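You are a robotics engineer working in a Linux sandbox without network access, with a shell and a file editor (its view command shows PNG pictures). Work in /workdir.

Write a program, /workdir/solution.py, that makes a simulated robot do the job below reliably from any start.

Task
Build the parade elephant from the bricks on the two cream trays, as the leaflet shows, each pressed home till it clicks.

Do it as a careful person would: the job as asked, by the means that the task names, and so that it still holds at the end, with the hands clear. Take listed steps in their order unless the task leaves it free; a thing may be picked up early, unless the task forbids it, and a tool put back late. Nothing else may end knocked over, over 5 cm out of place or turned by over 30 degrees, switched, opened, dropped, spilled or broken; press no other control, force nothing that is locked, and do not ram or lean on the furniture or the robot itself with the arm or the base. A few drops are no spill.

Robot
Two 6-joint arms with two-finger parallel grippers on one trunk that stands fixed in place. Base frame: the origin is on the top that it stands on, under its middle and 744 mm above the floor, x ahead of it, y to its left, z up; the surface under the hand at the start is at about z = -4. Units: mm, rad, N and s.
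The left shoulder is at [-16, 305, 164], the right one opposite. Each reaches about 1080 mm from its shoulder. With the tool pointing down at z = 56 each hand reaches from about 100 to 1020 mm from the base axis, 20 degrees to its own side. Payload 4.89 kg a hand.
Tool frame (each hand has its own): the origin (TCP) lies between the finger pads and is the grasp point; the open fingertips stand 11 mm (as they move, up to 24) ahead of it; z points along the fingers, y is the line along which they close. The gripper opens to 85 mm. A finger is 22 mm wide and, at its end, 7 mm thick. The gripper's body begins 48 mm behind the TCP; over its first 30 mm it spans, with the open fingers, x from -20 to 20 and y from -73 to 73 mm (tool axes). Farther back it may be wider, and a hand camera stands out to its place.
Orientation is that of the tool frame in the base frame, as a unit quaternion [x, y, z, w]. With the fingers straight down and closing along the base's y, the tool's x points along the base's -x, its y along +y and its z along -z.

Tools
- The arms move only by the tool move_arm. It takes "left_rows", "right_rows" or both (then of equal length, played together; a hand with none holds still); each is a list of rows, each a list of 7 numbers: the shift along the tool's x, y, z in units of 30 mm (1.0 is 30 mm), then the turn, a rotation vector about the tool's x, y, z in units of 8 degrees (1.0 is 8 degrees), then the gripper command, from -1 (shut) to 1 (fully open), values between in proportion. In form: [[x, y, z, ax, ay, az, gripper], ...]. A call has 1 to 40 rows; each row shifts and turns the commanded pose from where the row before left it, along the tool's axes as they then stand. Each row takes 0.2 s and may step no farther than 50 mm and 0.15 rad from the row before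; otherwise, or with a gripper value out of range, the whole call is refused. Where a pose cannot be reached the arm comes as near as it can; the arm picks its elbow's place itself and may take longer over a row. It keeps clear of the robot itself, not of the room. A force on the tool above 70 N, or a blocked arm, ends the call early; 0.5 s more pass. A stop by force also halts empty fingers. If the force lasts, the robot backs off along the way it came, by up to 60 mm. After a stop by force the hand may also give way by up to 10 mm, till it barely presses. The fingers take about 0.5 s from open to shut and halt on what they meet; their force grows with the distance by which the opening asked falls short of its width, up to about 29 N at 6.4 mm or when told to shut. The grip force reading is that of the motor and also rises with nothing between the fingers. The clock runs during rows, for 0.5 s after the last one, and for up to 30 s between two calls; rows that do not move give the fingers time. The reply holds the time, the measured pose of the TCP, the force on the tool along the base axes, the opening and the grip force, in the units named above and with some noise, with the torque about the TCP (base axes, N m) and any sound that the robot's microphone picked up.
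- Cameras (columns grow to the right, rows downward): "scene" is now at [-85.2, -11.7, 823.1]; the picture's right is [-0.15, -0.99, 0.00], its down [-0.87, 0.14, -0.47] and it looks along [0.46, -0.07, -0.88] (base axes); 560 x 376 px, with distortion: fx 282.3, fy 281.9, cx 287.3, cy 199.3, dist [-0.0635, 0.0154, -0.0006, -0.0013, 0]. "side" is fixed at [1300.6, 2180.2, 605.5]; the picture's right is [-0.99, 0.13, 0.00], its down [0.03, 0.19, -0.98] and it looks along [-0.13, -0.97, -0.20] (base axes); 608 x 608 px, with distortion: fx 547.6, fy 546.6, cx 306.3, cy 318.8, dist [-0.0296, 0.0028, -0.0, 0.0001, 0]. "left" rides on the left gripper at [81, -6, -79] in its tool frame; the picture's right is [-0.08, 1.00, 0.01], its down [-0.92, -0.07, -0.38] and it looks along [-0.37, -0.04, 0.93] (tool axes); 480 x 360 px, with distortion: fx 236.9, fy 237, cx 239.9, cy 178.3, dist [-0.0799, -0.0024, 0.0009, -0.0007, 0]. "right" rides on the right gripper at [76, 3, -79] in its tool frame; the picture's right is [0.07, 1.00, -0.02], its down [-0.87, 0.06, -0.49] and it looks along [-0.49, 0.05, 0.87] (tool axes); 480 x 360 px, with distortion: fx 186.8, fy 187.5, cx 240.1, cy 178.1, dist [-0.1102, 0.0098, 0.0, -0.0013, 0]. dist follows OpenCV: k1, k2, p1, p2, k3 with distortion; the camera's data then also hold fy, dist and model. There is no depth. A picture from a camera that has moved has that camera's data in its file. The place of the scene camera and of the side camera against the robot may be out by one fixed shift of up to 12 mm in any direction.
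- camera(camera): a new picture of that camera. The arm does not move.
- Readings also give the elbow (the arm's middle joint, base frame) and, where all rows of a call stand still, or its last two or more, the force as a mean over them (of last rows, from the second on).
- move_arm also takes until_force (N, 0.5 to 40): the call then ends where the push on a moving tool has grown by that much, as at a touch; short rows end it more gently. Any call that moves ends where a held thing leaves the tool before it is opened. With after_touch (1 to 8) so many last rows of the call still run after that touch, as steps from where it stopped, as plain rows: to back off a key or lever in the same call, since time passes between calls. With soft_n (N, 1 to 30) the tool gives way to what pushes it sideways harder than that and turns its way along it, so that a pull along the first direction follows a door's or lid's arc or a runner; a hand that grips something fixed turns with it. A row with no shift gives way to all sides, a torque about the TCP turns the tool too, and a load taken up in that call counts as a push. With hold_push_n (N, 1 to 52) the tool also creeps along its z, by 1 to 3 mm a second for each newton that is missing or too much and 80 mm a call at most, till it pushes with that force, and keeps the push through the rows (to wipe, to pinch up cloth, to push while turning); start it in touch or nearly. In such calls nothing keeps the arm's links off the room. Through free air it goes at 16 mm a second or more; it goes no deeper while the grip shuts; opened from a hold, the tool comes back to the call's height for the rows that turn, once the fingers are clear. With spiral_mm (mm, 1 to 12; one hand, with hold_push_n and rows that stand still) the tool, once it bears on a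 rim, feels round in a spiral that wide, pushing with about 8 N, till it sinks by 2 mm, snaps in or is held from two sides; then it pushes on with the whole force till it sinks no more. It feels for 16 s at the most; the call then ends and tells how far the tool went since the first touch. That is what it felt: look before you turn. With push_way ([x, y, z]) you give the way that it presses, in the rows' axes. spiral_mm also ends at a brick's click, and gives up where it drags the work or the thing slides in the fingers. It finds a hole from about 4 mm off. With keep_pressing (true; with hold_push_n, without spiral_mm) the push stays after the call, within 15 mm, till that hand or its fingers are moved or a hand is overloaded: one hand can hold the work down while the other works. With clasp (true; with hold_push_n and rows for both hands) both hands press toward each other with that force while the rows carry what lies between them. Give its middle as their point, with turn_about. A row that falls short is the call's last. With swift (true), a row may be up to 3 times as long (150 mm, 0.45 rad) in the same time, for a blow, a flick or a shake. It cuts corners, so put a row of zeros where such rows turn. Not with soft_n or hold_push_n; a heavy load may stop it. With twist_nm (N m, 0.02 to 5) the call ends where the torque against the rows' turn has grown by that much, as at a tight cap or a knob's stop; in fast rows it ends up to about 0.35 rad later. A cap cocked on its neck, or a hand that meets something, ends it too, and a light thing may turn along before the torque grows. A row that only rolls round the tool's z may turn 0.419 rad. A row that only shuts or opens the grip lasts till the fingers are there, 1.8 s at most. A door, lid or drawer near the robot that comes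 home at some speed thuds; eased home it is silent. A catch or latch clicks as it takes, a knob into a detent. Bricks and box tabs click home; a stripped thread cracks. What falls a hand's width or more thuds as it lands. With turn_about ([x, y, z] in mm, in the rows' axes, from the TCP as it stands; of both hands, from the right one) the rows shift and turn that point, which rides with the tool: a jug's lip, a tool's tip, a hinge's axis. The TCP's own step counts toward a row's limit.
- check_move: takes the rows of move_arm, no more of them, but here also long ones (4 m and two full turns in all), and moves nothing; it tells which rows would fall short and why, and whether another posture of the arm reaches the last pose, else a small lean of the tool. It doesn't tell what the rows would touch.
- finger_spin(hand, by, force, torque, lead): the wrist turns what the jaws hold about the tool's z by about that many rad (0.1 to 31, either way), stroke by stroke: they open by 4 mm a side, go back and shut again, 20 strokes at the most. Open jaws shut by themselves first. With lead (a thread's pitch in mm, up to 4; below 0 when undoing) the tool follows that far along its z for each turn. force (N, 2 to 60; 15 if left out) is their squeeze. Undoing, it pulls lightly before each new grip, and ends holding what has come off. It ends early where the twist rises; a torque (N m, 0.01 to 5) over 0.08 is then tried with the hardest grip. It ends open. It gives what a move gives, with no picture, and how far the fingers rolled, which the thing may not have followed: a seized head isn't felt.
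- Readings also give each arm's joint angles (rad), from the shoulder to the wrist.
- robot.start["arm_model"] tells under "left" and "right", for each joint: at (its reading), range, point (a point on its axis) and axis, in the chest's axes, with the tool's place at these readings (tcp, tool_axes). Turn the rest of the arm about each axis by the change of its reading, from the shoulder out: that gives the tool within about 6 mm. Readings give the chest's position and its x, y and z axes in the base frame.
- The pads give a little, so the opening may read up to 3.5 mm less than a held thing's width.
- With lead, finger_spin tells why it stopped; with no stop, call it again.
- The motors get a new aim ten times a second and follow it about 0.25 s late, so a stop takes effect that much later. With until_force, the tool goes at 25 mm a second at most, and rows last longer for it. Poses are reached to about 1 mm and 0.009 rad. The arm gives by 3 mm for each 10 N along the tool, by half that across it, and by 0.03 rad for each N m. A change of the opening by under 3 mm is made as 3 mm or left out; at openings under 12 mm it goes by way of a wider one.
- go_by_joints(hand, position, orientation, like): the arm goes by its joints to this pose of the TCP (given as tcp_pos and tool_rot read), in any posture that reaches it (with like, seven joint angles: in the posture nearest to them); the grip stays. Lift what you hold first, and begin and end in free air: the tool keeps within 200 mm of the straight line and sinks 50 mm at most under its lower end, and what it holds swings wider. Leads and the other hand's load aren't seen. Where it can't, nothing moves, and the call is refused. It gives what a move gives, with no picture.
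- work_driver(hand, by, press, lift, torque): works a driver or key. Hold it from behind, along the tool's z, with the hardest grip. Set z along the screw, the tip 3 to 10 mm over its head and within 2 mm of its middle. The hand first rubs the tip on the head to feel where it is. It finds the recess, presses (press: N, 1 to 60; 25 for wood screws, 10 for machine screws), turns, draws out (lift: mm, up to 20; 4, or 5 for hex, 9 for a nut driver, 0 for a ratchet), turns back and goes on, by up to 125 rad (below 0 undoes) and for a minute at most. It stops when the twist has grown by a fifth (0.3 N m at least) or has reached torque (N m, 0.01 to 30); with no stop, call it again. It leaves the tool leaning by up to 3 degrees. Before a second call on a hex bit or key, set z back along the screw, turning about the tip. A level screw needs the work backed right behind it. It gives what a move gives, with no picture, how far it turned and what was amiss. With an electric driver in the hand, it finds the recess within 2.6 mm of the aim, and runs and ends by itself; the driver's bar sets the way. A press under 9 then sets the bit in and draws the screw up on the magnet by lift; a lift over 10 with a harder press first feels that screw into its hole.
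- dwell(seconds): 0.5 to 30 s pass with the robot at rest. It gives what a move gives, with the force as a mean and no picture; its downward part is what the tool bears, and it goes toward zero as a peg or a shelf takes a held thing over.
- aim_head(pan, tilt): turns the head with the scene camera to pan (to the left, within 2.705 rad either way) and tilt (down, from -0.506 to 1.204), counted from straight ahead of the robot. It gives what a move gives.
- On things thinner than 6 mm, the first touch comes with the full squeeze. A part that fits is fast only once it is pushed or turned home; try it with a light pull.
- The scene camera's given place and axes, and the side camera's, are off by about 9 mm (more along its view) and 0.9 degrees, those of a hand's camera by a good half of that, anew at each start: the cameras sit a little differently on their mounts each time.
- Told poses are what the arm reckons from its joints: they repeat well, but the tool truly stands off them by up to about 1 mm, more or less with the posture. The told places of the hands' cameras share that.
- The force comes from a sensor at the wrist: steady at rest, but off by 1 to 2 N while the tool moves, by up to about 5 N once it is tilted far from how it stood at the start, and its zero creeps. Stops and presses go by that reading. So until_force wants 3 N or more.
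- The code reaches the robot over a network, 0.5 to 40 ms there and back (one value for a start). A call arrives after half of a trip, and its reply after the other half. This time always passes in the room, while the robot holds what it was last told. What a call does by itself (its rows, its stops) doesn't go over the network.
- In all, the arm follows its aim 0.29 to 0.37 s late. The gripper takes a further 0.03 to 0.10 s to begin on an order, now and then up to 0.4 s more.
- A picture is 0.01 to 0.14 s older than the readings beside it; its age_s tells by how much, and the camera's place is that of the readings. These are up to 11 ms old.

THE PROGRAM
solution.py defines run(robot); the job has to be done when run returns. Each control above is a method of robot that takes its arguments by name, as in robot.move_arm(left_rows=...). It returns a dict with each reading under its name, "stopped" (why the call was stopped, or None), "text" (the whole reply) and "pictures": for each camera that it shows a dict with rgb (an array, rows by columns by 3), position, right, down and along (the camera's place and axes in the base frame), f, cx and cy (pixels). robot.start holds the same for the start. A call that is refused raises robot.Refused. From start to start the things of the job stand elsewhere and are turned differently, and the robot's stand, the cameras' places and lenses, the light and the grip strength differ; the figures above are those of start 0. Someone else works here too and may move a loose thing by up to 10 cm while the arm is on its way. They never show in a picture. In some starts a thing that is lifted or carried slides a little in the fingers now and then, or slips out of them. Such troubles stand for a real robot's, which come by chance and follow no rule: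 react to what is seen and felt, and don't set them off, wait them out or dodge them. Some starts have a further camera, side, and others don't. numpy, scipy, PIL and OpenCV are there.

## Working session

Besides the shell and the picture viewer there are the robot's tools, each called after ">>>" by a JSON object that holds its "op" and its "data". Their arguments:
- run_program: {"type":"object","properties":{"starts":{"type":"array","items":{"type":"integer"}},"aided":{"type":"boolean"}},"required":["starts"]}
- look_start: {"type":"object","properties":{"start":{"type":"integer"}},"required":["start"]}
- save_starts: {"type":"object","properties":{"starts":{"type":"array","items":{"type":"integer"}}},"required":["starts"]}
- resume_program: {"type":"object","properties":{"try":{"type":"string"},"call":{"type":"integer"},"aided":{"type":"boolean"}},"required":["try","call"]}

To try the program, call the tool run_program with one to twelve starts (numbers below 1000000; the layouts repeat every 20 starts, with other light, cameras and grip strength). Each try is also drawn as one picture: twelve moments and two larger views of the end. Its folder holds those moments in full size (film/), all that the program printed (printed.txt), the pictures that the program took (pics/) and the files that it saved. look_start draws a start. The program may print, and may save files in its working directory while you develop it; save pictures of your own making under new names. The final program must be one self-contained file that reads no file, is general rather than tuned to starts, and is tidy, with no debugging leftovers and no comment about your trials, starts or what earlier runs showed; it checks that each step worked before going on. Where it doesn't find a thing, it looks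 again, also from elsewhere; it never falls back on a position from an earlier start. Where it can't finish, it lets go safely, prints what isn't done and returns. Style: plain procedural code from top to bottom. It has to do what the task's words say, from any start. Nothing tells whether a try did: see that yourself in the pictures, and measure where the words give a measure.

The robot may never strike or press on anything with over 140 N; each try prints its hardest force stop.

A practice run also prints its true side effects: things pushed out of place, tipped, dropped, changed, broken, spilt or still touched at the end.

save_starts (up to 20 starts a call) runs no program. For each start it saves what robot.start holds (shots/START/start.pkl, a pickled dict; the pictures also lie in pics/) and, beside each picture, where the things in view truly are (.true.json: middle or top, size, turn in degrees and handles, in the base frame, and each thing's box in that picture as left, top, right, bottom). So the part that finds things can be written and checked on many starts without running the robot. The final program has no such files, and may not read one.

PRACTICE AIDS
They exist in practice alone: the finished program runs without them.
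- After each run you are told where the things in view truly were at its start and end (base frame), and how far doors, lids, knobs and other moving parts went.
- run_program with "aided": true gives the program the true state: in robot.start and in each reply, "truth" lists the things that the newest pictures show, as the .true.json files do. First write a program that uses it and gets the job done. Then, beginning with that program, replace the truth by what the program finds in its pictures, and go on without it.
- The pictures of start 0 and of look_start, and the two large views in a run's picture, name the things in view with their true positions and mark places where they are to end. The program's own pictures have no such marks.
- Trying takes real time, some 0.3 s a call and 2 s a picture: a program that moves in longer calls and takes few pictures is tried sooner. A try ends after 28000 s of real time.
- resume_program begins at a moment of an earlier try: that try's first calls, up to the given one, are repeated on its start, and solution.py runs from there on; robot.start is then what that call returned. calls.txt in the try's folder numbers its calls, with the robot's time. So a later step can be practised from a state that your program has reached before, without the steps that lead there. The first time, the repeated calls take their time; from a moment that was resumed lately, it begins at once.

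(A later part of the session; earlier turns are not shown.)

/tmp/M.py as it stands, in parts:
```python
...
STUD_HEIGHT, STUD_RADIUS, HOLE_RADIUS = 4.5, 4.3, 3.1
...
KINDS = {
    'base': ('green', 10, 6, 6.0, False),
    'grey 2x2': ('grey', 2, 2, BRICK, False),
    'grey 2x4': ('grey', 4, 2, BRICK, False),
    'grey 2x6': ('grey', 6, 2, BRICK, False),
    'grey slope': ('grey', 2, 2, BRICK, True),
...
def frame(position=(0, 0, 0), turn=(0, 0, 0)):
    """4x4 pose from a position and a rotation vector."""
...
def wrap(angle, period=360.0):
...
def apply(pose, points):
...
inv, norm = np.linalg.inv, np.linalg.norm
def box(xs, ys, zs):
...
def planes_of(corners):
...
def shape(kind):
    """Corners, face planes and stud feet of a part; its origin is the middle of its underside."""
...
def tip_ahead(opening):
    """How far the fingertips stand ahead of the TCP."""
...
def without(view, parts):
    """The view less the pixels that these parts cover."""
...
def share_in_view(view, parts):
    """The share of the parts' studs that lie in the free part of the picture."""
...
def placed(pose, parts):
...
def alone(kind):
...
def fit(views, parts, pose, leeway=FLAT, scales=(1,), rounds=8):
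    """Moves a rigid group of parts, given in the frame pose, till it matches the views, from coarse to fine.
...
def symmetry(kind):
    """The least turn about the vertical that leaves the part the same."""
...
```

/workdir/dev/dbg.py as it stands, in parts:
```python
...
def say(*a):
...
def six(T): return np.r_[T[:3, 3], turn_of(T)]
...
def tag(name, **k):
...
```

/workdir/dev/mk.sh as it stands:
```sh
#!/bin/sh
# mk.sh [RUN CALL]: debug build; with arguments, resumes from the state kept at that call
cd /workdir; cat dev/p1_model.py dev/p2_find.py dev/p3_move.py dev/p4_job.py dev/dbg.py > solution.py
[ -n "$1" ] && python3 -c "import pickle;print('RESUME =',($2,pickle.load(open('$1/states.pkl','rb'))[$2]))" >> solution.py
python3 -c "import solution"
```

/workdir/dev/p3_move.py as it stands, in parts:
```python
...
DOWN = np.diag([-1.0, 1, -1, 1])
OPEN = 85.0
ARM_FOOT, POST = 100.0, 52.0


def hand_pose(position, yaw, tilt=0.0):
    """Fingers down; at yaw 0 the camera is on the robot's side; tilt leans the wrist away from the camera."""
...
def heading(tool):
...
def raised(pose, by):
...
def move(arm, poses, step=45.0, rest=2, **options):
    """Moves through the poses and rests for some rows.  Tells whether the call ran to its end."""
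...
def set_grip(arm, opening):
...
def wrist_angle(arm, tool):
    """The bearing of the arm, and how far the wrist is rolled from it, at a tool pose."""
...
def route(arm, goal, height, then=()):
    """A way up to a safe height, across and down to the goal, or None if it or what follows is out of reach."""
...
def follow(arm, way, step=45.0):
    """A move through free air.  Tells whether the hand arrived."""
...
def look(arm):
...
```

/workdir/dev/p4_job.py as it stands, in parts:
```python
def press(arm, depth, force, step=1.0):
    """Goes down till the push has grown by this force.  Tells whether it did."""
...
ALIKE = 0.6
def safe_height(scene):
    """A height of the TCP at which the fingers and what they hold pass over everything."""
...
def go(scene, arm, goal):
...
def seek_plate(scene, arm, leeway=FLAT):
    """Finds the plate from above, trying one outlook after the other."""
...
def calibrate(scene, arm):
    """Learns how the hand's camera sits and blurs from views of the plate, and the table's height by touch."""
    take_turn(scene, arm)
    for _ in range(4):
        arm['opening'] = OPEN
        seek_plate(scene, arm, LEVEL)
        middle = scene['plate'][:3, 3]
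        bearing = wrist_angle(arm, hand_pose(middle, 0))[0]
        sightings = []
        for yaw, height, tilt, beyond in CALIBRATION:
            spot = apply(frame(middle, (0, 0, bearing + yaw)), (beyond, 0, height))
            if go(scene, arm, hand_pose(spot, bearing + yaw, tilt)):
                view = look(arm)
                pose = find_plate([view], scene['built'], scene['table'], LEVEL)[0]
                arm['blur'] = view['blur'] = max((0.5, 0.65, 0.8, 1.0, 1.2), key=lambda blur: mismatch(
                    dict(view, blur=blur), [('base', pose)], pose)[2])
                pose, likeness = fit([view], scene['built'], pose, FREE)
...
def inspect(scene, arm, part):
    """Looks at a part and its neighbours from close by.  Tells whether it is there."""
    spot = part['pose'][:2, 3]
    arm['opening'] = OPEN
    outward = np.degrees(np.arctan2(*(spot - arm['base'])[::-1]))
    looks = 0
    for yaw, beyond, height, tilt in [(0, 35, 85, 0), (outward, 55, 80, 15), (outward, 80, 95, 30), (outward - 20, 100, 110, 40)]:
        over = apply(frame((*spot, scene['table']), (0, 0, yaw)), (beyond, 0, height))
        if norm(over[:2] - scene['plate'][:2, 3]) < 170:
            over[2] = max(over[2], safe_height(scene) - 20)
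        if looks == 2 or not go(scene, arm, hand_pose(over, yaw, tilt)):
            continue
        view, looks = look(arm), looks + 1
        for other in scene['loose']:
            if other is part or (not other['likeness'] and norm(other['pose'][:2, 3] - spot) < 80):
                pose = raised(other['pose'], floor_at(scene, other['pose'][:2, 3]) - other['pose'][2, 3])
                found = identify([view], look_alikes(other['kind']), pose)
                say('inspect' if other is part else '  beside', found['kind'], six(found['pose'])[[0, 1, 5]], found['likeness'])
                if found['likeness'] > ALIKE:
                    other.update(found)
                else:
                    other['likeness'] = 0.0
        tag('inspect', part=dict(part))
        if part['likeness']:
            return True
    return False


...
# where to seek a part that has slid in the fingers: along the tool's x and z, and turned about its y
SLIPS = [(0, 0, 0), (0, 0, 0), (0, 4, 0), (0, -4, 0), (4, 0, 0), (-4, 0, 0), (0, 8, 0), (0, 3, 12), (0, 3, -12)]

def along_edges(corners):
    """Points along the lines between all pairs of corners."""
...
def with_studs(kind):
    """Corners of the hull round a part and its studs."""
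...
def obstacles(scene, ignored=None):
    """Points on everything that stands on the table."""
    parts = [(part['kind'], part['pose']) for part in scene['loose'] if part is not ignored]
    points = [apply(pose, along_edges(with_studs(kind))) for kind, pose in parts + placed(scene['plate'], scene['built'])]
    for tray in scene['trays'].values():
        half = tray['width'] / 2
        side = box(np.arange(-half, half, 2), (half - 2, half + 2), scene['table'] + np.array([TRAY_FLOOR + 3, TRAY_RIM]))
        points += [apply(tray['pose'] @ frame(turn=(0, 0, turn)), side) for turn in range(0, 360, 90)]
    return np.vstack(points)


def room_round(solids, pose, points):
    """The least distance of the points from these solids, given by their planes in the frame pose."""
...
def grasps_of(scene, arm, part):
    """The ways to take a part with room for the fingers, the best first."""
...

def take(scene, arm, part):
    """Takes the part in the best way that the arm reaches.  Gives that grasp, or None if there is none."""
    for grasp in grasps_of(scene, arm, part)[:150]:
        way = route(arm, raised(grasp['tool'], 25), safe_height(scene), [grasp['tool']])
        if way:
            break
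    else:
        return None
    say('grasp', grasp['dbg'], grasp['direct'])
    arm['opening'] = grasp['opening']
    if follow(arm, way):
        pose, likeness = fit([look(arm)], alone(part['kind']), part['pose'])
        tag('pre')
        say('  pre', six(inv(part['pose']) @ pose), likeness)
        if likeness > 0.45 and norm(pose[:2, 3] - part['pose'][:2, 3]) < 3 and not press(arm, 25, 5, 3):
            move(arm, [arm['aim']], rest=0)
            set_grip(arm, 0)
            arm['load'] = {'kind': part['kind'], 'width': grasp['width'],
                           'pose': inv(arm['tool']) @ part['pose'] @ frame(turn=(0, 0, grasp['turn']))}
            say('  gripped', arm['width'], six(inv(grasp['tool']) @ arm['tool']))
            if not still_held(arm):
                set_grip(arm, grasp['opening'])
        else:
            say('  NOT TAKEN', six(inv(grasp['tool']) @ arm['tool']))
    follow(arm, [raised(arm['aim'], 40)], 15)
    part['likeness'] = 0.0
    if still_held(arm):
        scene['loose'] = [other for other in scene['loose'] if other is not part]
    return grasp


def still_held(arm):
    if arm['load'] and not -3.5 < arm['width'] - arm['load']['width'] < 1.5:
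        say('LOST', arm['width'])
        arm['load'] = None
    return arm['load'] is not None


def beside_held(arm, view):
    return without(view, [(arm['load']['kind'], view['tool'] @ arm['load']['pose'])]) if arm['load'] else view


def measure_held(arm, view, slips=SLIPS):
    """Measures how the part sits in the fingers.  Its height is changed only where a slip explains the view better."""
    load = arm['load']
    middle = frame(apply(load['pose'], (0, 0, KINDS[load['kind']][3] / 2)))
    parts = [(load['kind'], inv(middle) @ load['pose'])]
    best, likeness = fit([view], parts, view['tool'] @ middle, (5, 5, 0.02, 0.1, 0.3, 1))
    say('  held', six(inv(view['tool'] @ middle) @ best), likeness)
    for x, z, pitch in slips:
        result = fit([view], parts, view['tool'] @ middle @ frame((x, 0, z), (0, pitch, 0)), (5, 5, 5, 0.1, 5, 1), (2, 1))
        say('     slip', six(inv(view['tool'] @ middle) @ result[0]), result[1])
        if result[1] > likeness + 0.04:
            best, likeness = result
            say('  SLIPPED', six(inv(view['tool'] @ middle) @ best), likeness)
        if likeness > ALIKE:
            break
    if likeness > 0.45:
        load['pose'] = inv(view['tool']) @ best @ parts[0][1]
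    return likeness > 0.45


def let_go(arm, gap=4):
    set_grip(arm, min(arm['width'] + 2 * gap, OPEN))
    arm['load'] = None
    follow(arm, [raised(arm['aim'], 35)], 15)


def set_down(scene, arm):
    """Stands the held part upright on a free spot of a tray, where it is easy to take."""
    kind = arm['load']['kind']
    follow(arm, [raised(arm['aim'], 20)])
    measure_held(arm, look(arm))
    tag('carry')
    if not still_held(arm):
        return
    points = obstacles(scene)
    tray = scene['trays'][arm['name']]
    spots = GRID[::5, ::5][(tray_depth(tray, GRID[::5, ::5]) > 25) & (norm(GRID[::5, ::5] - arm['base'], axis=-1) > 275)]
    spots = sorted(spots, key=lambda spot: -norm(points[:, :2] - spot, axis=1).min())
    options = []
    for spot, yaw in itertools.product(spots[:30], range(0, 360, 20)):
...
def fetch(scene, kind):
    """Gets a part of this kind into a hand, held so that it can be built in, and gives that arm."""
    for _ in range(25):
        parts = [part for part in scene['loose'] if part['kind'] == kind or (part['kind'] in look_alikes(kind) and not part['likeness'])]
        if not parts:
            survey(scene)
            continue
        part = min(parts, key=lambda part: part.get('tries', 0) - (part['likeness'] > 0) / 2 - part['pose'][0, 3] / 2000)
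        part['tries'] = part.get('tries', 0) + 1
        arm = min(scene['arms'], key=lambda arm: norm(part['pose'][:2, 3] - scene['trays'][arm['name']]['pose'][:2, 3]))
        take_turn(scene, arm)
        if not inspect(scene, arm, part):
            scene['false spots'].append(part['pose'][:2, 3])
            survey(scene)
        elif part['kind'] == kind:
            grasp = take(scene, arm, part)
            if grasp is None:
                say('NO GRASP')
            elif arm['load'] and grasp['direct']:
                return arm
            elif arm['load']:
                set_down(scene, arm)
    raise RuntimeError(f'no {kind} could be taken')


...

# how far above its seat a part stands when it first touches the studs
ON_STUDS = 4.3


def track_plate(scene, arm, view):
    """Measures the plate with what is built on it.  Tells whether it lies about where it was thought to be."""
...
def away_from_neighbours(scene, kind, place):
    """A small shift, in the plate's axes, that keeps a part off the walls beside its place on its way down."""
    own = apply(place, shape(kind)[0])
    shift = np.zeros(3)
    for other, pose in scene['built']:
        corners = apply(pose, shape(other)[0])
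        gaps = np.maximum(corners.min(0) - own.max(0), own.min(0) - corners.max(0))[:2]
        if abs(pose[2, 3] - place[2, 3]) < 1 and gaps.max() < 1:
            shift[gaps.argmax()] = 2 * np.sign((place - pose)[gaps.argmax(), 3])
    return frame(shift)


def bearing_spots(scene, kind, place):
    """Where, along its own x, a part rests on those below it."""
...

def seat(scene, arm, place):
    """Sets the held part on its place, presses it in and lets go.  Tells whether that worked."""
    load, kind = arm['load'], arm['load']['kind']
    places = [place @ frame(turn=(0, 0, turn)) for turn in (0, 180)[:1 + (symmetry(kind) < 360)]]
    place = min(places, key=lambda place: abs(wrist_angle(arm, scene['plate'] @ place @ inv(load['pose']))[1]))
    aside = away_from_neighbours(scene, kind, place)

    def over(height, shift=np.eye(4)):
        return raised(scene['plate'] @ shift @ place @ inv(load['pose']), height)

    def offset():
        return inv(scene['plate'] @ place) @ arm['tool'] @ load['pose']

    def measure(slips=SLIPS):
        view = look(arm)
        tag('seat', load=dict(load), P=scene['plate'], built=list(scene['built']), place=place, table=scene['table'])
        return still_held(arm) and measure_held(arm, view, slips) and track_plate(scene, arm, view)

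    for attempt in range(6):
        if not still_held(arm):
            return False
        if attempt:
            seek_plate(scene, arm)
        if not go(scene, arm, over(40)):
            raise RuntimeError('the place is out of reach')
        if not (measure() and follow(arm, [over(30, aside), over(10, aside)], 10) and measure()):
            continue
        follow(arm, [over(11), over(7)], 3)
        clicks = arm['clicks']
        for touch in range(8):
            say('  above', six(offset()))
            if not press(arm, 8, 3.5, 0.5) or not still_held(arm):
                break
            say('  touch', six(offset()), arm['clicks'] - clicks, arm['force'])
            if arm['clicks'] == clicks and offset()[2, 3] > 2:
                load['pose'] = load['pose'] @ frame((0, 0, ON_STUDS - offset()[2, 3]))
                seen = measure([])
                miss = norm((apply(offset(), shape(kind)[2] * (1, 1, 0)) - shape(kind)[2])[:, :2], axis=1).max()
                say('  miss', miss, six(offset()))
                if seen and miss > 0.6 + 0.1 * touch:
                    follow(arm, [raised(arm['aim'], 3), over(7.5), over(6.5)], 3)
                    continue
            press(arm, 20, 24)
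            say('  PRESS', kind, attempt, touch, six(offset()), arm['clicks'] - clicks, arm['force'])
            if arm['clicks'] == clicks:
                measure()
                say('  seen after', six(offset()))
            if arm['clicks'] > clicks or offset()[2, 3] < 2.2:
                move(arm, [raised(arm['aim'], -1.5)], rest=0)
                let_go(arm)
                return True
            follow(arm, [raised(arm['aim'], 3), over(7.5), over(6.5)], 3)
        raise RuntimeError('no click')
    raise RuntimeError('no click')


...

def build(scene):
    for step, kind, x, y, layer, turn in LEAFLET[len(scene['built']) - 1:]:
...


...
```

View /tmp/a.png

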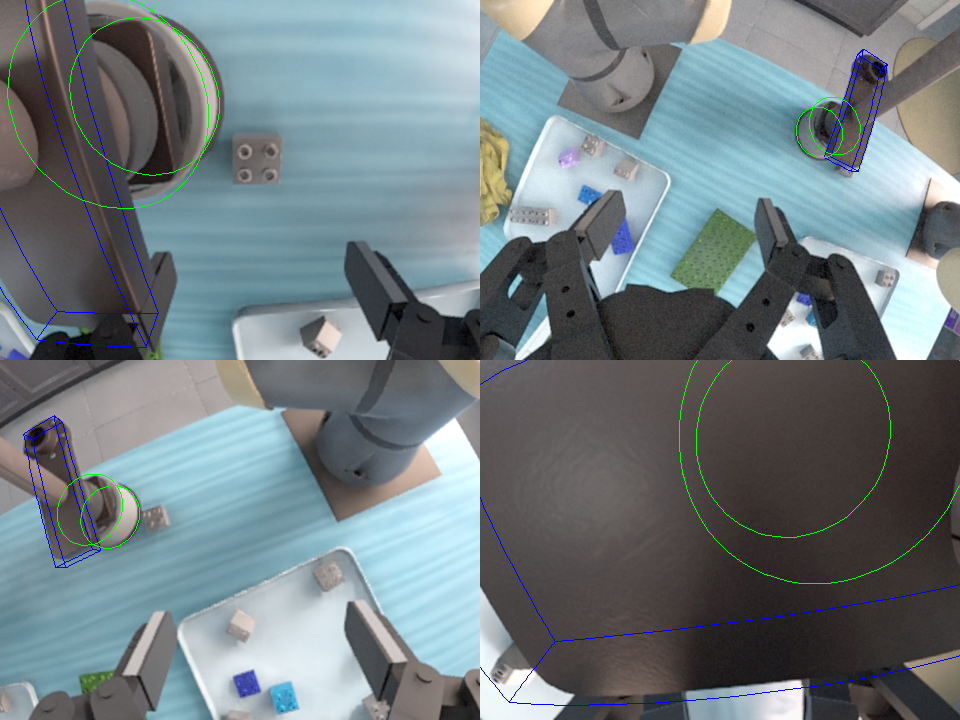

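```bash
cd /workdir && python3 - <<'EOF'
s=open('dev/p4_job.py').read()
def between(a,b,new):
    global s
    i=s.index(a); j=s.index(b,i) if b else len(s)
    s=s[:i]+new+s[j:]
def rep(a,b):
    global s
    assert s.count(a)==1,(a,s.count(a))
    s=s.replace(a,b)
rep("""            if other is part or (not other['likeness'] and norm(other['pose'][:2, 3] - spot) < 80):
""","""            near = norm(other['pose'][:2, 3] - spot) < 80 and share_in_view(view, [(other['kind'], other['pose'])]) == 1
            if other is part or (near and not other['likeness']):
""")
rep("""    for tray in scene['trays'].values():
        half =""","""    points += [along_edges(solid) for solid in MAST_FOOT]
    for tray in scene['trays'].values():
        half =""")
rep("SLIPS = [(0, 0, 0), (0, 0, 0), (0, 4, 0),","SLIPS = [(0, 0, 0), (0, 4, 0),")
between("def take(","def still_held",'''def take(scene, arm, part):
    """Takes the part in the best way that the arm reaches.  Gives that grasp, or None if there is none."""
    for grasp in grasps_of(scene, arm, part)[:150]:
        way = route(arm, raised(grasp['tool'], 25), safe_height(scene), [grasp['tool']])
        if way:
            break
    else:
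        return None
    say('grasp', grasp['dbg'], grasp['direct'])
    arm['opening'] = grasp['opening']
    if follow(arm, way):
        pose, likeness = fit([look(arm)], alone(part['kind']), part['pose'])
        tag('pre')
        say('  pre', six(inv(part['pose']) @ pose), likeness)
        if likeness > 0.45 and norm(pose[:2, 3] - part['pose'][:2, 3]) < 3 and not press(arm, 25, 5, 3):
            move(arm, [arm['aim']], rest=0)
            set_grip(arm, 0)
            x, _, z = apply(inv(arm['tool']) @ pose @ inv(part['pose']), grasp['tool'][:3, 3])
            held = frame((x, 0, z)) @ inv(grasp['tool']) @ part['pose'] @ frame(turn=(0, 0, grasp['turn']))
            arm['load'] = {'kind': part['kind'], 'width': grasp['width'], 'pose': held, 'gripped': held}
            say('  gripped', arm['width'], six(inv(grasp['tool']) @ arm['tool']))
            if not still_held(arm):
                set_grip(arm, grasp['opening'])
        else:
            say('  NOT TAKEN', six(inv(grasp['tool']) @ arm['tool']))
    follow(arm, [raised(arm['aim'], 40)], 15)
    part['likeness'] = 0.0
    if still_held(arm):
        scene['loose'] = [other for other in scene['loose'] if other is not part]
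    return grasp


def slide_free(scene, arm, part):
    """Slides a part away from what hems it in, with the fingertips on its studs."""
    kind, points = part['kind'], obstacles(scene, part)
    solid = [planes_of(with_studs(kind))]

    def room_along(shift):
        rooms = [room_round(solid, frame(shift * share) @ part['pose'], points) for share in (0.25, 0.5, 0.75, 1)]
        return min(rooms[-1], 20) + 10 * min(*rooms, 0) - norm(shift) / 20

    shift = max((apply(frame(turn=(0, 0, way)), (far, 0, 0)) for way in range(0, 360, 15) for far in (15, 25, 40)), key=room_along)
    top = part['pose'] @ frame(shape(kind)[2].mean(0) + (0, 0, STUD_HEIGHT + tip_ahead(ON_STUDS)))
    arm['opening'] = ON_STUDS
    for tool in sorted((top @ hand_pose((0, 0, 0), yaw) for yaw in range(0, 360, 90)), key=lambda tool: abs(heading(tool))):
        if follow(arm, route(arm, raised(tool, 12), safe_height(scene), [tool, frame(shift) @ tool])):
            say('SLIDE', shift)
            if press(arm, 16, 3.5):
                move(arm, [frame(shift) @ arm['aim']], 3, hold_push_n=5)
                say('  slid', six(inv(frame(shift) @ tool) @ arm['tool']), arm['force'])
                arm['aim'] = arm['tool']
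                part['pose'] = frame(shift) @ part['pose']
            follow(arm, [raised(arm['aim'], 30)], 15)
            return


''')
between("def measure_held","def let_go",'''def measure_held(scene, arm, view):
    """Measures how the part sits in the fingers: as it was gripped, unless a slip explains the view better."""
    load = arm['load']
    spot, camera = (view['tool'] @ load['pose'])[:3, 3], view['pose'][:2, 3]
    view = without(view, [(kind, pose) for kind, pose in placed(scene['plate'], scene['built'])
                          if pose[2, 3] + KINDS[kind][3] > spot[2] and norm(pose[:2, 3] - camera) < norm(spot[:2] - camera)])
    middle = view['tool'] @ frame(apply(load['gripped'], (0, 0, KINDS[load['kind']][3] / 2)))
    parts = [(load['kind'], inv(middle) @ view['tool'] @ load['gripped'])]
    pose, likeness = fit([view], parts, middle, (0.3, 5, 0.02, 0.05, 0.1, 0.2))
    say('  held', six(inv(middle) @ pose), likeness)
    for x, z, pitch in SLIPS:
        slipped, score = fit([view], parts, middle @ frame((x, 0, z), (0, pitch, 0)), (5, 5, 5, 0.05, 5, 0.2), (2, 1))
        slip = inv(middle) @ slipped
        say('     slip', six(slip), score)
        if score > max(likeness + 0.04, 0.5) and (np.abs(slip[:3, 3]) < (10, 2, 12)).all():
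            pose, likeness = slipped, score
            load['gripped'] = inv(view['tool']) @ pose @ parts[0][1]
            say('  SLIPPED', six(slip), likeness)
        if likeness > ALIKE:
            break
    if likeness > 0.45:
        load['pose'] = inv(view['tool']) @ pose @ parts[0][1]
    return likeness > 0.45


''')
rep("    measure_held(arm, look(arm))\n","    measure_held(scene, arm, look(arm))\n")
rep("""                say('NO GRASP')
""","""                slide_free(scene, arm, part)
""")
rep("""# how far above its seat a part stands when it first touches the studs
ON_STUDS = 4.3
""","""# how far above its seat a part stands when it first touches the studs, and when it has gone in
TOUCHING, SUNK = (3.2, 4.7), 2.2
# the shifts from the measured place that are tried, one after the other, till a part goes in
NUDGES = [(0, 0), (0, 0), (1, 0), (-1, 0), (0, 0.8), (0, -0.8), (2, 0), (-2, 0)]
""")
between("def seat(","def build",'''def seat(scene, arm, place):
    """Sets the held part on its place and presses it in.  Tells whether it went in."""
    load, kind = arm['load'], arm['load']['kind']
    places = [place @ frame(turn=(0, 0, turn)) for turn in (0, 180)[:1 + (symmetry(kind) < 360)]]
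    place = min(places, key=lambda place: abs(wrist_angle(arm, scene['plate'] @ place @ inv(load['pose']))[1]))
    clicks, nudges = arm['clicks'], list(NUDGES)

    def over(height, shift=(0, 0)):
        return scene['plate'] @ frame((*shift, height)) @ place @ inv(load['pose'])

    def offsets():
        """How far each corner of the part stands from where it belongs, in the plate's axes."""
        return apply(inv(scene['plate']) @ arm['tool'] @ load['pose'], shape(kind)[0] * (1, 1, 0)) - apply(place, shape(kind)[0] * (1, 1, 0))

    def measure():
        view = look(arm)
        tag('seat', load=dict(load), P=scene['plate'], built=list(scene['built']), place=place, table=scene['table'])
        return still_held(arm) and measure_held(scene, arm, view) and track_plate(scene, arm, view)

    if not (go(scene, arm, over(40)) and measure() and follow(arm, [over(30, away_from_neighbours(scene, kind, place))], 10)):
        return False
    if press(arm, 19, 6, 3) and offsets()[:, 2].mean() > 14:
        say('  BLOCKED', offsets().mean(0))
        return False
    allowed = 0.8
    while nudges and still_held(arm):
        follow(arm, [raised(arm['aim'], 3), over(9, nudges[0]), over(6.5, nudges[0])], 3)
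        if not press(arm, 10, 4, 0.6):
            return False
        height = offsets()[:, 2].mean()
        say('  touch', offsets().mean(0), arm['clicks'] - clicks, arm['force'])
        if arm['clicks'] == clicks and height > SUNK:
            for key in ('pose', 'gripped'):
                load[key] = load[key] @ frame((0, 0, np.clip(height, *TOUCHING) - height))
            seen = measure()
            miss = norm(offsets()[:, :2] - nudges[0], axis=1).max()
            say('  miss', miss, offsets().mean(0), seen)
            if seen and miss > allowed and allowed < 1.5:
                allowed += 0.2
                continue
        press(arm, 20, 24)
        say('  PRESS', kind, nudges[0], offsets().mean(0), arm['clicks'] - clicks, arm['force'])
        if arm['clicks'] > clicks:
            return True
        height = offsets()[:, 2].mean()
        measure()
        say('  seen after', offsets().mean(0))
        if still_held(arm) and max(height, offsets()[:, 2].mean()) < SUNK:
            return True
        nudges, allowed = nudges[1:], 0.8
    return False


def press_home(scene, arm, kind, place, clicks):
    """Presses on the part's studs with the fingertips till it has clicked.  Gives how far it still stands too high."""
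    arm['opening'] = ON_STUDS
    for shift in (0, -6, 6, 0):
        heights = []
        for x in bearing_spots(scene, kind, place):
            top = scene['plate'] @ place @ frame((x + shift, 0, KINDS[kind][3] + STUD_HEIGHT + tip_ahead(ON_STUDS)))
            tool = min((top @ hand_pose((0, 0, 0), yaw) for yaw in (0, 180)), key=lambda tool: abs(wrap(heading(tool) - heading(arm['aim']))))
            follow(arm, [raised(tool, 14)] * 3 + [raised(tool, 6)], 10)
            press(arm, 30, 38, 1.5)
            heights.append(arm['tool'][2, 3] - tool[2, 3])
            say('  top', x, shift, six(inv(tool) @ arm['tool']), arm['width'], arm['clicks'] - clicks)
            follow(arm, [raised(arm['aim'], 14)], 10)
        if arm['clicks'] > clicks or np.abs(heights).max() > SUNK:
            break
    return max(heights, key=abs)


def build_in(scene, kind, place):
    """Fetches a part and presses it home on its place."""
    for _ in range(6):
        arm = fetch(scene, kind)
        clicks = arm['clicks']
        for _ in range(3):
            if seat(scene, arm, place):
                move(arm, [raised(arm['aim'], -1.5)], rest=0)
                let_go(arm)
                height = press_home(scene, arm, kind, place, clicks)
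                if abs(height) > SUNK or arm['clicks'] <= clicks:
                    raise RuntimeError(f'the {kind} did not click home')
                return
            if not still_held(arm):
                break
            seek_plate(scene, arm)
        if still_held(arm):
            set_down(scene, arm)
    raise RuntimeError(f'the {kind} did not go in')


''')
rep("""        for _ in range(4):
            arm = fetch(scene, kind)
            if seat(scene, arm, place):
                press_home(scene, arm, kind, place)
                break
""","""        build_in(scene, kind, place)
""")
rep("""    shift = np.zeros(3)
    for other, pose in scene['built']:""","""    shift = np.zeros(2)
    for other, pose in scene['built']:""")
rep("""    return frame(shift)


def bearing""","""    return shift


def bearing""")
open('dev/p4_job.py','w').write(s)
p=open('dev/p3_move.py').read()
p=p.replace("OPEN = 85.0\n","OPEN, ON_STUDS = 85.0, 9.0\n")
p=p.replace("ARM_FOOT, POST = 100.0, 52.0\n","ARM_FOOT, POST = 100.0, 52.0\nMAST_FOOT = [box((-40, 40), (-40, 40), (0, 60)), box((-110, 80), (-25, 25), (95, 110))]\n")
open('dev/p3_move.py','w').write(p)
EOF
dev/mk.sh
```

```text
(no output)
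```

>>> {"op": "run_program", "data": {"starts": [4,0,19,7], "aided": true}}

```text
start 4: the program ran to its end; ended at 969 s after 600 calls; force stops 0; side effects: none; picture: runs/014_start4/film.png
truly, at the start (base frame, mm): green base plate middle [380.0, 28.0, 2.0], turned 27.0 degrees; grey two-by-two brick middle [401.0, -209.0, 12.0], turned 87.0 degrees; grey two-by-two brick middle [430.0, -131.0, 12.0], turned 33.0 degrees; grey two-by-two brick middle [472.0, 357.0, 12.0], turned 142.0 degrees; grey two-by-two brick middle [456.0, 309.0, 12.0], turned 156.0 degrees; grey two-by-two brick middle [306.0, 402.0, 12.0], turned -106.0 degrees; grey two-by-two brick middle [280.0, -186.0, 12.0], turned -108.0 degrees; grey two-by-six brick middle [368.0, -131.0, 12.0], turned 92.0 degrees; grey two-by-two brick middle [197.0, 162.0, 8.0], turned -87.0 degrees; red two-by-four brick middle [319.0, -127.0, 12.0], turned -90.0 degrees; grey two-by-two sloped brick middle [393.0, 239.0, 12.0], turned 62.0 degrees; grey two-by-four brick middle [456.0, 214.0, 12.0], turned -93.0 degrees; pink two-by-two sloped brick middle [262.0, -309.0, 12.0], turned -177.0 degrees; pink two-by-two sloped brick middle [421.0, 391.0, 12.0], turned 79.0 degrees; grey two-by-two sloped brick middle [346.0, 301.0, 12.0], turned -24.0 degrees; yellow two-by-two brick middle [253.0, -139.0, 12.0], turned 11.0 degrees
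truly, at the end (base frame, mm): green base plate middle [393.0, 30.0, 2.0], turned 25.0 degrees; grey two-by-two brick middle [349.0, 10.0, 34.0], turned 115.0 degrees; grey two-by-two brick middle [451.0, 57.0, 14.0], turned 25.0 degrees; grey two-by-two brick middle [349.0, 10.0, 14.0], turned 115.0 degrees; grey two-by-two brick middle [407.0, 37.0, 14.0], turned -155.0 degrees; grey two-by-two brick middle [407.0, 37.0, 34.0], turned -65.0 degrees; grey two-by-two brick middle [451.0, 57.0, 34.0], turned -155.0 degrees; grey two-by-six brick middle [378.0, 23.0, 53.0], turned -155.0 degrees; grey two-by-two brick middle [451.0, 57.0, 53.0], turned -65.0 degrees; red two-by-four brick middle [378.0, 23.0, 72.0], turned -65.0 degrees; grey two-by-two sloped brick middle [349.0, 10.0, 72.0], turned -155.0 degrees; grey two-by-four brick middle [436.0, 50.0, 72.0], turned -155.0 degrees; pink two-by-two sloped brick middle [415.0, 58.0, 91.0], turned 115.0 degrees; pink two-by-two sloped brick middle [429.0, 29.0, 91.0], turned -65.0 degrees; grey two-by-two sloped brick middle [451.0, 57.0, 91.0], turned 25.0 degrees; yellow two-by-two brick middle [378.0, 23.0, 91.0], turned 25.0 degrees

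start 0: the program ran to its end; ended at 928 s after 813 calls; force stops 0; side effects: none; picture: runs/014_start0/film.png
truly, at the start (base frame, mm): green base plate middle [304.0, -105.0, 1.0], turned -11.0 degrees; grey two-by-two brick middle [223.0, 271.0, 12.0], turned 7.0 degrees; grey two-by-two brick middle [436.0, 178.0, 12.0], turned 153.0 degrees; grey two-by-two brick middle [203.0, -395.0, 12.0], turned -5.0 degrees; grey two-by-two brick middle [363.0, 72.0, 12.0], turned -31.0 degrees; grey two-by-two brick middle [431.0, -382.0, 12.0], turned 32.0 degrees; grey two-by-two brick middle [341.0, 289.0, 12.0], turned -154.0 degrees; grey two-by-six brick middle [379.0, -464.0, 12.0], turned 112.0 degrees; grey two-by-two brick middle [42.0, 73.0, 8.0], turned -4.0 degrees; red two-by-four brick middle [335.0, -281.0, 12.0], turned 37.0 degrees; grey two-by-two sloped brick middle [217.0, -317.0, 12.0], turned -179.0 degrees; grey two-by-four brick middle [434.0, 263.0, 12.0], turned -174.0 degrees; pink two-by-two sloped brick middle [242.0, -434.0, 12.0], turned -135.0 degrees; pink two-by-two sloped brick middle [361.0, -352.0, 12.0], turned -4.0 degrees; grey two-by-two sloped brick middle [237.0, 131.0, 12.0], turned 128.0 degrees; yellow two-by-two brick middle [351.0, 147.0, 12.0], turned -8.0 degrees
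truly, at the end (base frame, mm): green base plate middle [305.0, -107.0, 1.0], turned -11.0 degrees; grey two-by-two brick middle [289.0, -104.0, 33.0], turned -11.0 degrees; grey two-by-two brick middle [352.0, -117.0, 14.0], turned 169.0 degrees; grey two-by-two brick middle [242.0, -95.0, 33.0], turned -11.0 degrees; grey two-by-two brick middle [242.0, -95.0, 14.0], turned -101.0 degrees; grey two-by-two brick middle [289.0, -104.0, 14.0], turned -11.0 degrees; grey two-by-two brick middle [352.0, -117.0, 33.0], turned -101.0 degrees; grey two-by-six brick middle [379.0, -464.0, 12.0], turned 112.0 degrees; grey two-by-two brick middle [155.0, -92.0, 12.0], turned -132.0 degrees; red two-by-four brick middle [335.0, -281.0, 12.0], turned 37.0 degrees; grey two-by-two sloped brick middle [217.0, -317.0, 12.0], turned -179.0 degrees; grey two-by-four brick middle [434.0, 263.0, 12.0], turned -174.0 degrees; pink two-by-two sloped brick middle [242.0, -434.0, 12.0], turned -135.0 degrees; pink two-by-two sloped brick middle [361.0, -352.0, 12.0], turned -4.0 degrees; grey two-by-two sloped brick middle [237.0, 131.0, 12.0], turned 128.0 degrees; yellow two-by-two brick middle [351.0, 147.0, 12.0], turned -8.0 degrees
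Traceback (most recent call last):
  File "solution.py", line 1208, in run
    try: (resumed if RESUME else _run)(Spy(robot))
         ~~~~~~~~~~~~~~~~~~~~~~~~~~~~~^^^^^^^^^^^^
  File "solution.py", line 1165, in run
    build(scene)
    ~~~~~^^^^^^^
  File "solution.py", line 1151, in build
    build_in(scene, kind, place)
    ~~~~~~~~^^^^^^^^^^^^^^^^^^^^
  File "solution.py", line 1128, in build_in
    arm = fetch(scene, kind)
  File "solution.py", line 1008, in fetch
    raise RuntimeError(f'no {kind} could be taken')
RuntimeError: no grey 2x2 could be taken

start 19: the program ran to its end; ended at 856 s after 737 calls; force stops 0; side effects: none; picture: runs/014_start19/film.png
truly, at the start (base frame, mm): green base plate middle [285.0, -109.0, 4.0], turned 78.0 degrees; grey two-by-two brick middle [266.0, -467.0, 15.0], turned -147.0 degrees; grey two-by-two brick middle [481.0, 129.0, 15.0], turned -112.0 degrees; grey two-by-two brick middle [187.0, -470.0, 15.0], turned 104.0 degrees; grey two-by-two brick middle [374.0, 43.0, 15.0], turned -26.0 degrees; grey two-by-two brick middle [401.0, -337.0, 15.0], turned -98.0 degrees; grey two-by-two brick middle [264.0, 242.0, 15.0], turned -104.0 degrees; grey two-by-six brick middle [341.0, -316.0, 15.0], turned 96.0 degrees; grey two-by-two brick middle [100.0, 104.0, 11.0], turned 50.0 degrees; red two-by-four brick middle [263.0, -311.0, 15.0], turned -120.0 degrees; grey two-by-two sloped brick middle [345.0, 99.0, 15.0], turned 42.0 degrees; grey two-by-four brick middle [459.0, 222.0, 15.0], turned 62.0 degrees; pink two-by-two sloped brick middle [330.0, 195.0, 15.0], turned 24.0 degrees; pink two-by-two sloped brick middle [341.0, -439.0, 15.0], turned 91.0 degrees; grey two-by-two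 sloped brick middle [192.0, -418.0, 15.0], turned -150.0 degrees; yellow two-by-two brick middle [460.0, 65.0, 15.0], turned -66.0 degrees
truly, at the end (base frame, mm): green base plate middle [292.0, -114.0, 4.0], turned 79.0 degrees; grey two-by-two brick middle [283.0, -161.0, 36.0], turned -101.0 degrees; grey two-by-two brick middle [283.0, -161.0, 17.0], turned 169.0 degrees; grey two-by-two brick middle [187.0, -470.0, 15.0], turned 104.0 degrees; grey two-by-two brick middle [305.0, -51.0, 17.0], turned -101.0 degrees; grey two-by-two brick middle [295.0, -98.0, 17.0], turned -11.0 degrees; grey two-by-two brick middle [295.0, -98.0, 36.0], turned 169.0 degrees; grey two-by-six brick middle [341.0, -316.0, 15.0], turned 96.0 degrees; grey two-by-two brick middle [305.0, -51.0, 36.0], turned -11.0 degrees; red two-by-four brick middle [263.0, -311.0, 15.0], turned -120.0 degrees; grey two-by-two sloped brick middle [345.0, 99.0, 15.0], turned 42.0 degrees; grey two-by-four brick middle [459.0, 222.0, 15.0], turned 62.0 degrees; pink two-by-two sloped brick middle [330.0, 195.0, 15.0], turned 24.0 degrees; pink two-by-two sloped brick middle [341.0, -439.0, 15.0], turned 91.0 degrees; grey two-by-two sloped brick middle [192.0, -418.0, 15.0], turned -150.0 degrees; yellow two-by-two brick middle [460.0, 65.0, 15.0], turned -66.0 degrees
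Traceback (most recent call last):
  File "solution.py", line 1208, in run
    try: (resumed if RESUME else _run)(Spy(robot))
         ~~~~~~~~~~~~~~~~~~~~~~~~~~~~~^^^^^^^^^^^^
  File "solution.py", line 1165, in run
    build(scene)
    ~~~~~^^^^^^^
  File "solution.py", line 1151, in build
    build_in(scene, kind, place)
    ~~~~~~~~^^^^^^^^^^^^^^^^^^^^
  File "solution.py", line 1128, in build_in
    arm = fetch(scene, kind)
  File "solution.py", line 1008, in fetch
    raise RuntimeError(f'no {kind} could be taken')
RuntimeError: no grey 2x2 could be taken

start 7: the program ran to its end; ended at 624 s after 646 calls; force stops 0; side effects: none; picture: runs/014_start7/film.png
truly, at the start (base frame, mm): green base plate middle [230.0, -61.0, 5.0], turned 5.0 degrees; grey two-by-two brick middle [289.0, -395.0, 16.0], turned -4.0 degrees; grey two-by-two brick middle [212.0, -291.0, 16.0], turned 30.0 degrees; grey two-by-two brick middle [449.0, 179.0, 16.0], turned 168.0 degrees; grey two-by-two brick middle [239.0, -420.0, 16.0], turned 103.0 degrees; grey two-by-two brick middle [352.0, -390.0, 16.0], turned 88.0 degrees; grey two-by-two brick middle [314.0, 255.0, 16.0], turned -52.0 degrees; grey two-by-six brick middle [366.0, -269.0, 16.0], turned -137.0 degrees; grey two-by-two brick middle [109.0, 173.0, 12.0], turned 47.0 degrees; red two-by-four brick middle [280.0, -221.0, 16.0], turned 95.0 degrees; grey two-by-two sloped brick middle [247.0, 248.0, 16.0], turned -20.0 degrees; grey two-by-four brick middle [361.0, 307.0, 16.0], turned -122.0 degrees; pink two-by-two sloped brick middle [427.0, 272.0, 16.0], turned 144.0 degrees; pink two-by-two sloped brick middle [427.0, 352.0, 16.0], turned 35.0 degrees; grey two-by-two sloped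 brick middle [238.0, 140.0, 16.0], turned -90.0 degrees; yellow two-by-two brick middle [222.0, -349.0, 16.0], turned -91.0 degrees
truly, at the end (base frame, mm): green base plate middle [234.0, -55.0, 5.0], turned 5.0 degrees; grey two-by-two brick middle [250.0, -54.0, 18.0], turned 5.0 degrees; grey two-by-two brick middle [250.0, -54.0, 37.0], turned 5.0 degrees; grey two-by-two brick middle [298.0, -50.0, 57.0], turned -175.0 degrees; grey two-by-two brick middle [298.0, -50.0, 18.0], turned 95.0 degrees; grey two-by-two brick middle [187.0, -59.0, 18.0], turned 95.0 degrees; grey two-by-two brick middle [187.0, -59.0, 37.0], turned -85.0 degrees; grey two-by-six brick middle [219.0, -57.0, 57.0], turned -175.0 degrees; grey two-by-two brick middle [298.0, -50.0, 37.0], turned 95.0 degrees; red two-by-four brick middle [280.0, -221.0, 16.0], turned 95.0 degrees; grey two-by-two sloped brick middle [247.0, 248.0, 16.0], turned -20.0 degrees; grey two-by-four brick middle [361.0, 307.0, 16.0], turned -122.0 degrees; pink two-by-two sloped brick middle [427.0, 272.0, 16.0], turned 144.0 degrees; pink two-by-two sloped brick middle [427.0, 352.0, 16.0], turned 35.0 degrees; grey two-by-two sloped brick middle [238.0, 140.0, 16.0], turned -90.0 degrees; yellow two-by-two brick middle [222.0, -349.0, 16.0], turned -91.0 degrees
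Traceback (most recent call last):
  File "solution.py", line 1208, in run
    try: (resumed if RESUME else _run)(Spy(robot))
         ~~~~~~~~~~~~~~~~~~~~~~~~~~~~~^^^^^^^^^^^^
  File "solution.py", line 1165, in run
    build(scene)
    ~~~~~^^^^^^^
  File "solution.py", line 1151, in build
    build_in(scene, kind, place)
    ~~~~~~~~^^^^^^^^^^^^^^^^^^^^
  File "solution.py", line 1136, in build_in
    raise RuntimeError(f'the {kind} did not click home')
RuntimeError: the grey 2x6 did not click home
```

```bash
cd /workdir; cat > dev/sm.sh <<'EOF'
#!/bin/sh
# compact summary of a run's out.txt
python3 - "$@" <<'PY'
import sys,re
for d in sys.argv[1:]:
    print('##',d); line=''
    for l in open(d+'/out.txt'):
        m=re.match(r'\[(\d+)\|(\d+)\] +(.*)',l)
        if not m:
            if 'Error' in l: line+=' '+l.strip()[:90]
            continue
        t=m[3]; w=t.split()
        if w[0]=='=====': print(line); line=f'[{m[1]}|{m[2]}] '+' '.join(w[2:])+':'
        elif w[0]=='HEARD': line+=' '+' '.join(w[1:])[:30]
        elif w[0]=='miss': line+=' m'+w[1]
        elif w[0]=='PRESS': line+=' P'
        elif w[0]=='top': line+=' T'
        elif w[0]=='inspect': line+=' i' + ('' if float(w[-1])>0.7 else w[-1])
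        elif w[0]=='grasp': line+=' g' if w[-1]=='True' else ' G'
        elif w[0] in('SLIPPED',): line+=' SLIP'+re.sub(r' +',' ',t[8:])[:45]
        elif w[0].isupper() and w[0]!='END' or w[0] in('set','seek'): line+=' '+w[0]
        elif w[0]=='END': line+=' '+t
    print(line[:900])
PY
EOF
chmod +x dev/sm.sh; dev/sm.sh runs/014_start*
```

```text
## runs/014_start0
 seek seek SURVEY
[22|82] grey 2x2 -3 0 0: i g m0.32 click P T
[26|107] grey 2x2 1 0 0: i g m0.73 P m0.83 m0.50 click P T
[33|142] grey 2x2 4 0 0: i g m0.46 click P T
[37|169] grey 2x2 -3 0 1: i g m0.65 click P T
[41|194] grey 2x2 1 0 1: i i G set i g m0.52 click P T
[49|324] grey 2x2 4 0 1: i i G SLIP[-1.17 0.28 1.22 0.07 -2.79 -0.5 ] 0.82 set i g m0.44 click P T
[57|386] grey 2x2 4 0 2: i g STOPPED LOST SURVEY i i i0.28 SURVEY i i i0.50 i SURVEY i i i0.29 BY SURVEY i i SURVEY i i SURVEY i i i SURVEY i i i SURVEY raise RuntimeError(f'no {kind} could be taken') RuntimeError: no grey 2x2 could be taken END time 928.10 cpu 140.61
## runs/014_start19
 seek seek SURVEY
[22|82] grey 2x2 -3 0 0: i g SLIP[ 0.39 -0.16 1.9 -0.01 0.78 -0.13] 0.91 m0.28 click P T
[26|107] grey 2x2 1 0 0: i g m0.18 click P T
[30|134] grey 2x2 4 0 0: i g m0.45 click P T
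[34|161] grey 2x2 -3 0 1: i G set i g m0.38 click P T
[41|302] grey 2x2 1 0 1: i g m0.83 m1.25 m0.60 click P T
[47|335] grey 2x2 4 0 1: i i g m1.11 m0.12 click P T
[53|372] grey 2x2 4 0 2: i SURVEY i i i0.42 SURVEY i i SURVEY i i i SURVEY i i SURVEY i i SURVEY i i i0.67 SURVEY i i i raise RuntimeError(f'no {kind} could be taken') RuntimeError: no grey 2x2 could be taken END time 855.60 cpu 104.60
## runs/014_start4
 seek seek SURVEY
[22|82] grey 2x2 -3 0 0: i g m0.34 click P T
[26|107] grey 2x2 1 0 0: i g m0.27 click P T
[30|132] grey 2x2 4 0 0: i g m0.92 m0.26 click P T
[35|162] grey 2x2 -3 0 1: i g m0.47 click P T
[39|187] grey 2x2 1 0 1: i i i g m0.25 click P T
[45|220] grey 2x2 4 0 1: i g m0.52 click P T
[49|247] grey 2x2 4 0 2: i g m0.09 click P T
[53|274] grey 2x6 -1 0 2: i g m0.40 click P T T
[57|304] red 2x4 -1 0 3: i g m0.37 click P T
[61|329] grey 2x4 3 0 3: i g m0.20 click P T T
[65|359] grey slope -3 0 3: i g SLIP[-1.02 -0.35 -0.24 -0.01 -2.59 0.1 ] 0.73 m1.77 m1.58 m1.88 m1.87 m1.84 P click T
[74|397] pink slope 2 -1 4: i g m0.41 click P T
[78|422] pink slope 2 1 4: i G set i g m0.37 click P T
[85|483] yellow 2x2 -1 0 4: i g SLIP[ 1.73 0.72 -2.3 -0.01 -1.09 0.08] 0.70 m1.72 m2.13 m0.79 click P T
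[91|514] grey slope 4 0 4: i g m0.99 m0.79 click P T
[96|544] orange plate -1 0 5: i g m0.64 click P T
[100|571] red plate 2 0 5: i g m0.30 click P T END time 969.20 cpu 66.83
## runs/014_start7
 seek seek SURVEY
[22|82] grey 2x2 -3 0 0: i0.67 i g m0.42 click P T
[27|112] grey 2x2 1 0 0: i G set i g m0.86 m0.62 P m1.09 m0.21 click P T
[38|238] grey 2x2 4 0 0: i G set i g m0.45 click P T
[45|365] grey 2x2 -3 0 1: i g m0.74 click P T
[49|392] grey 2x2 1 0 1: i i G set i g m0.11 click P T
[57|512] grey 2x2 4 0 1: i g m0.42 P m0.65 click P T
[63|544] grey 2x2 4 0 2: SURVEY i g m0.75 P m1.03 m0.12 P m0.64 click P T
[82|616] grey 2x6 -1 0 2: i g m0.45 click P T T raise RuntimeError(f'the {kind} did not click home') RuntimeError: the grey 2x6 did not click home END time 623.50 cpu 61.24
```

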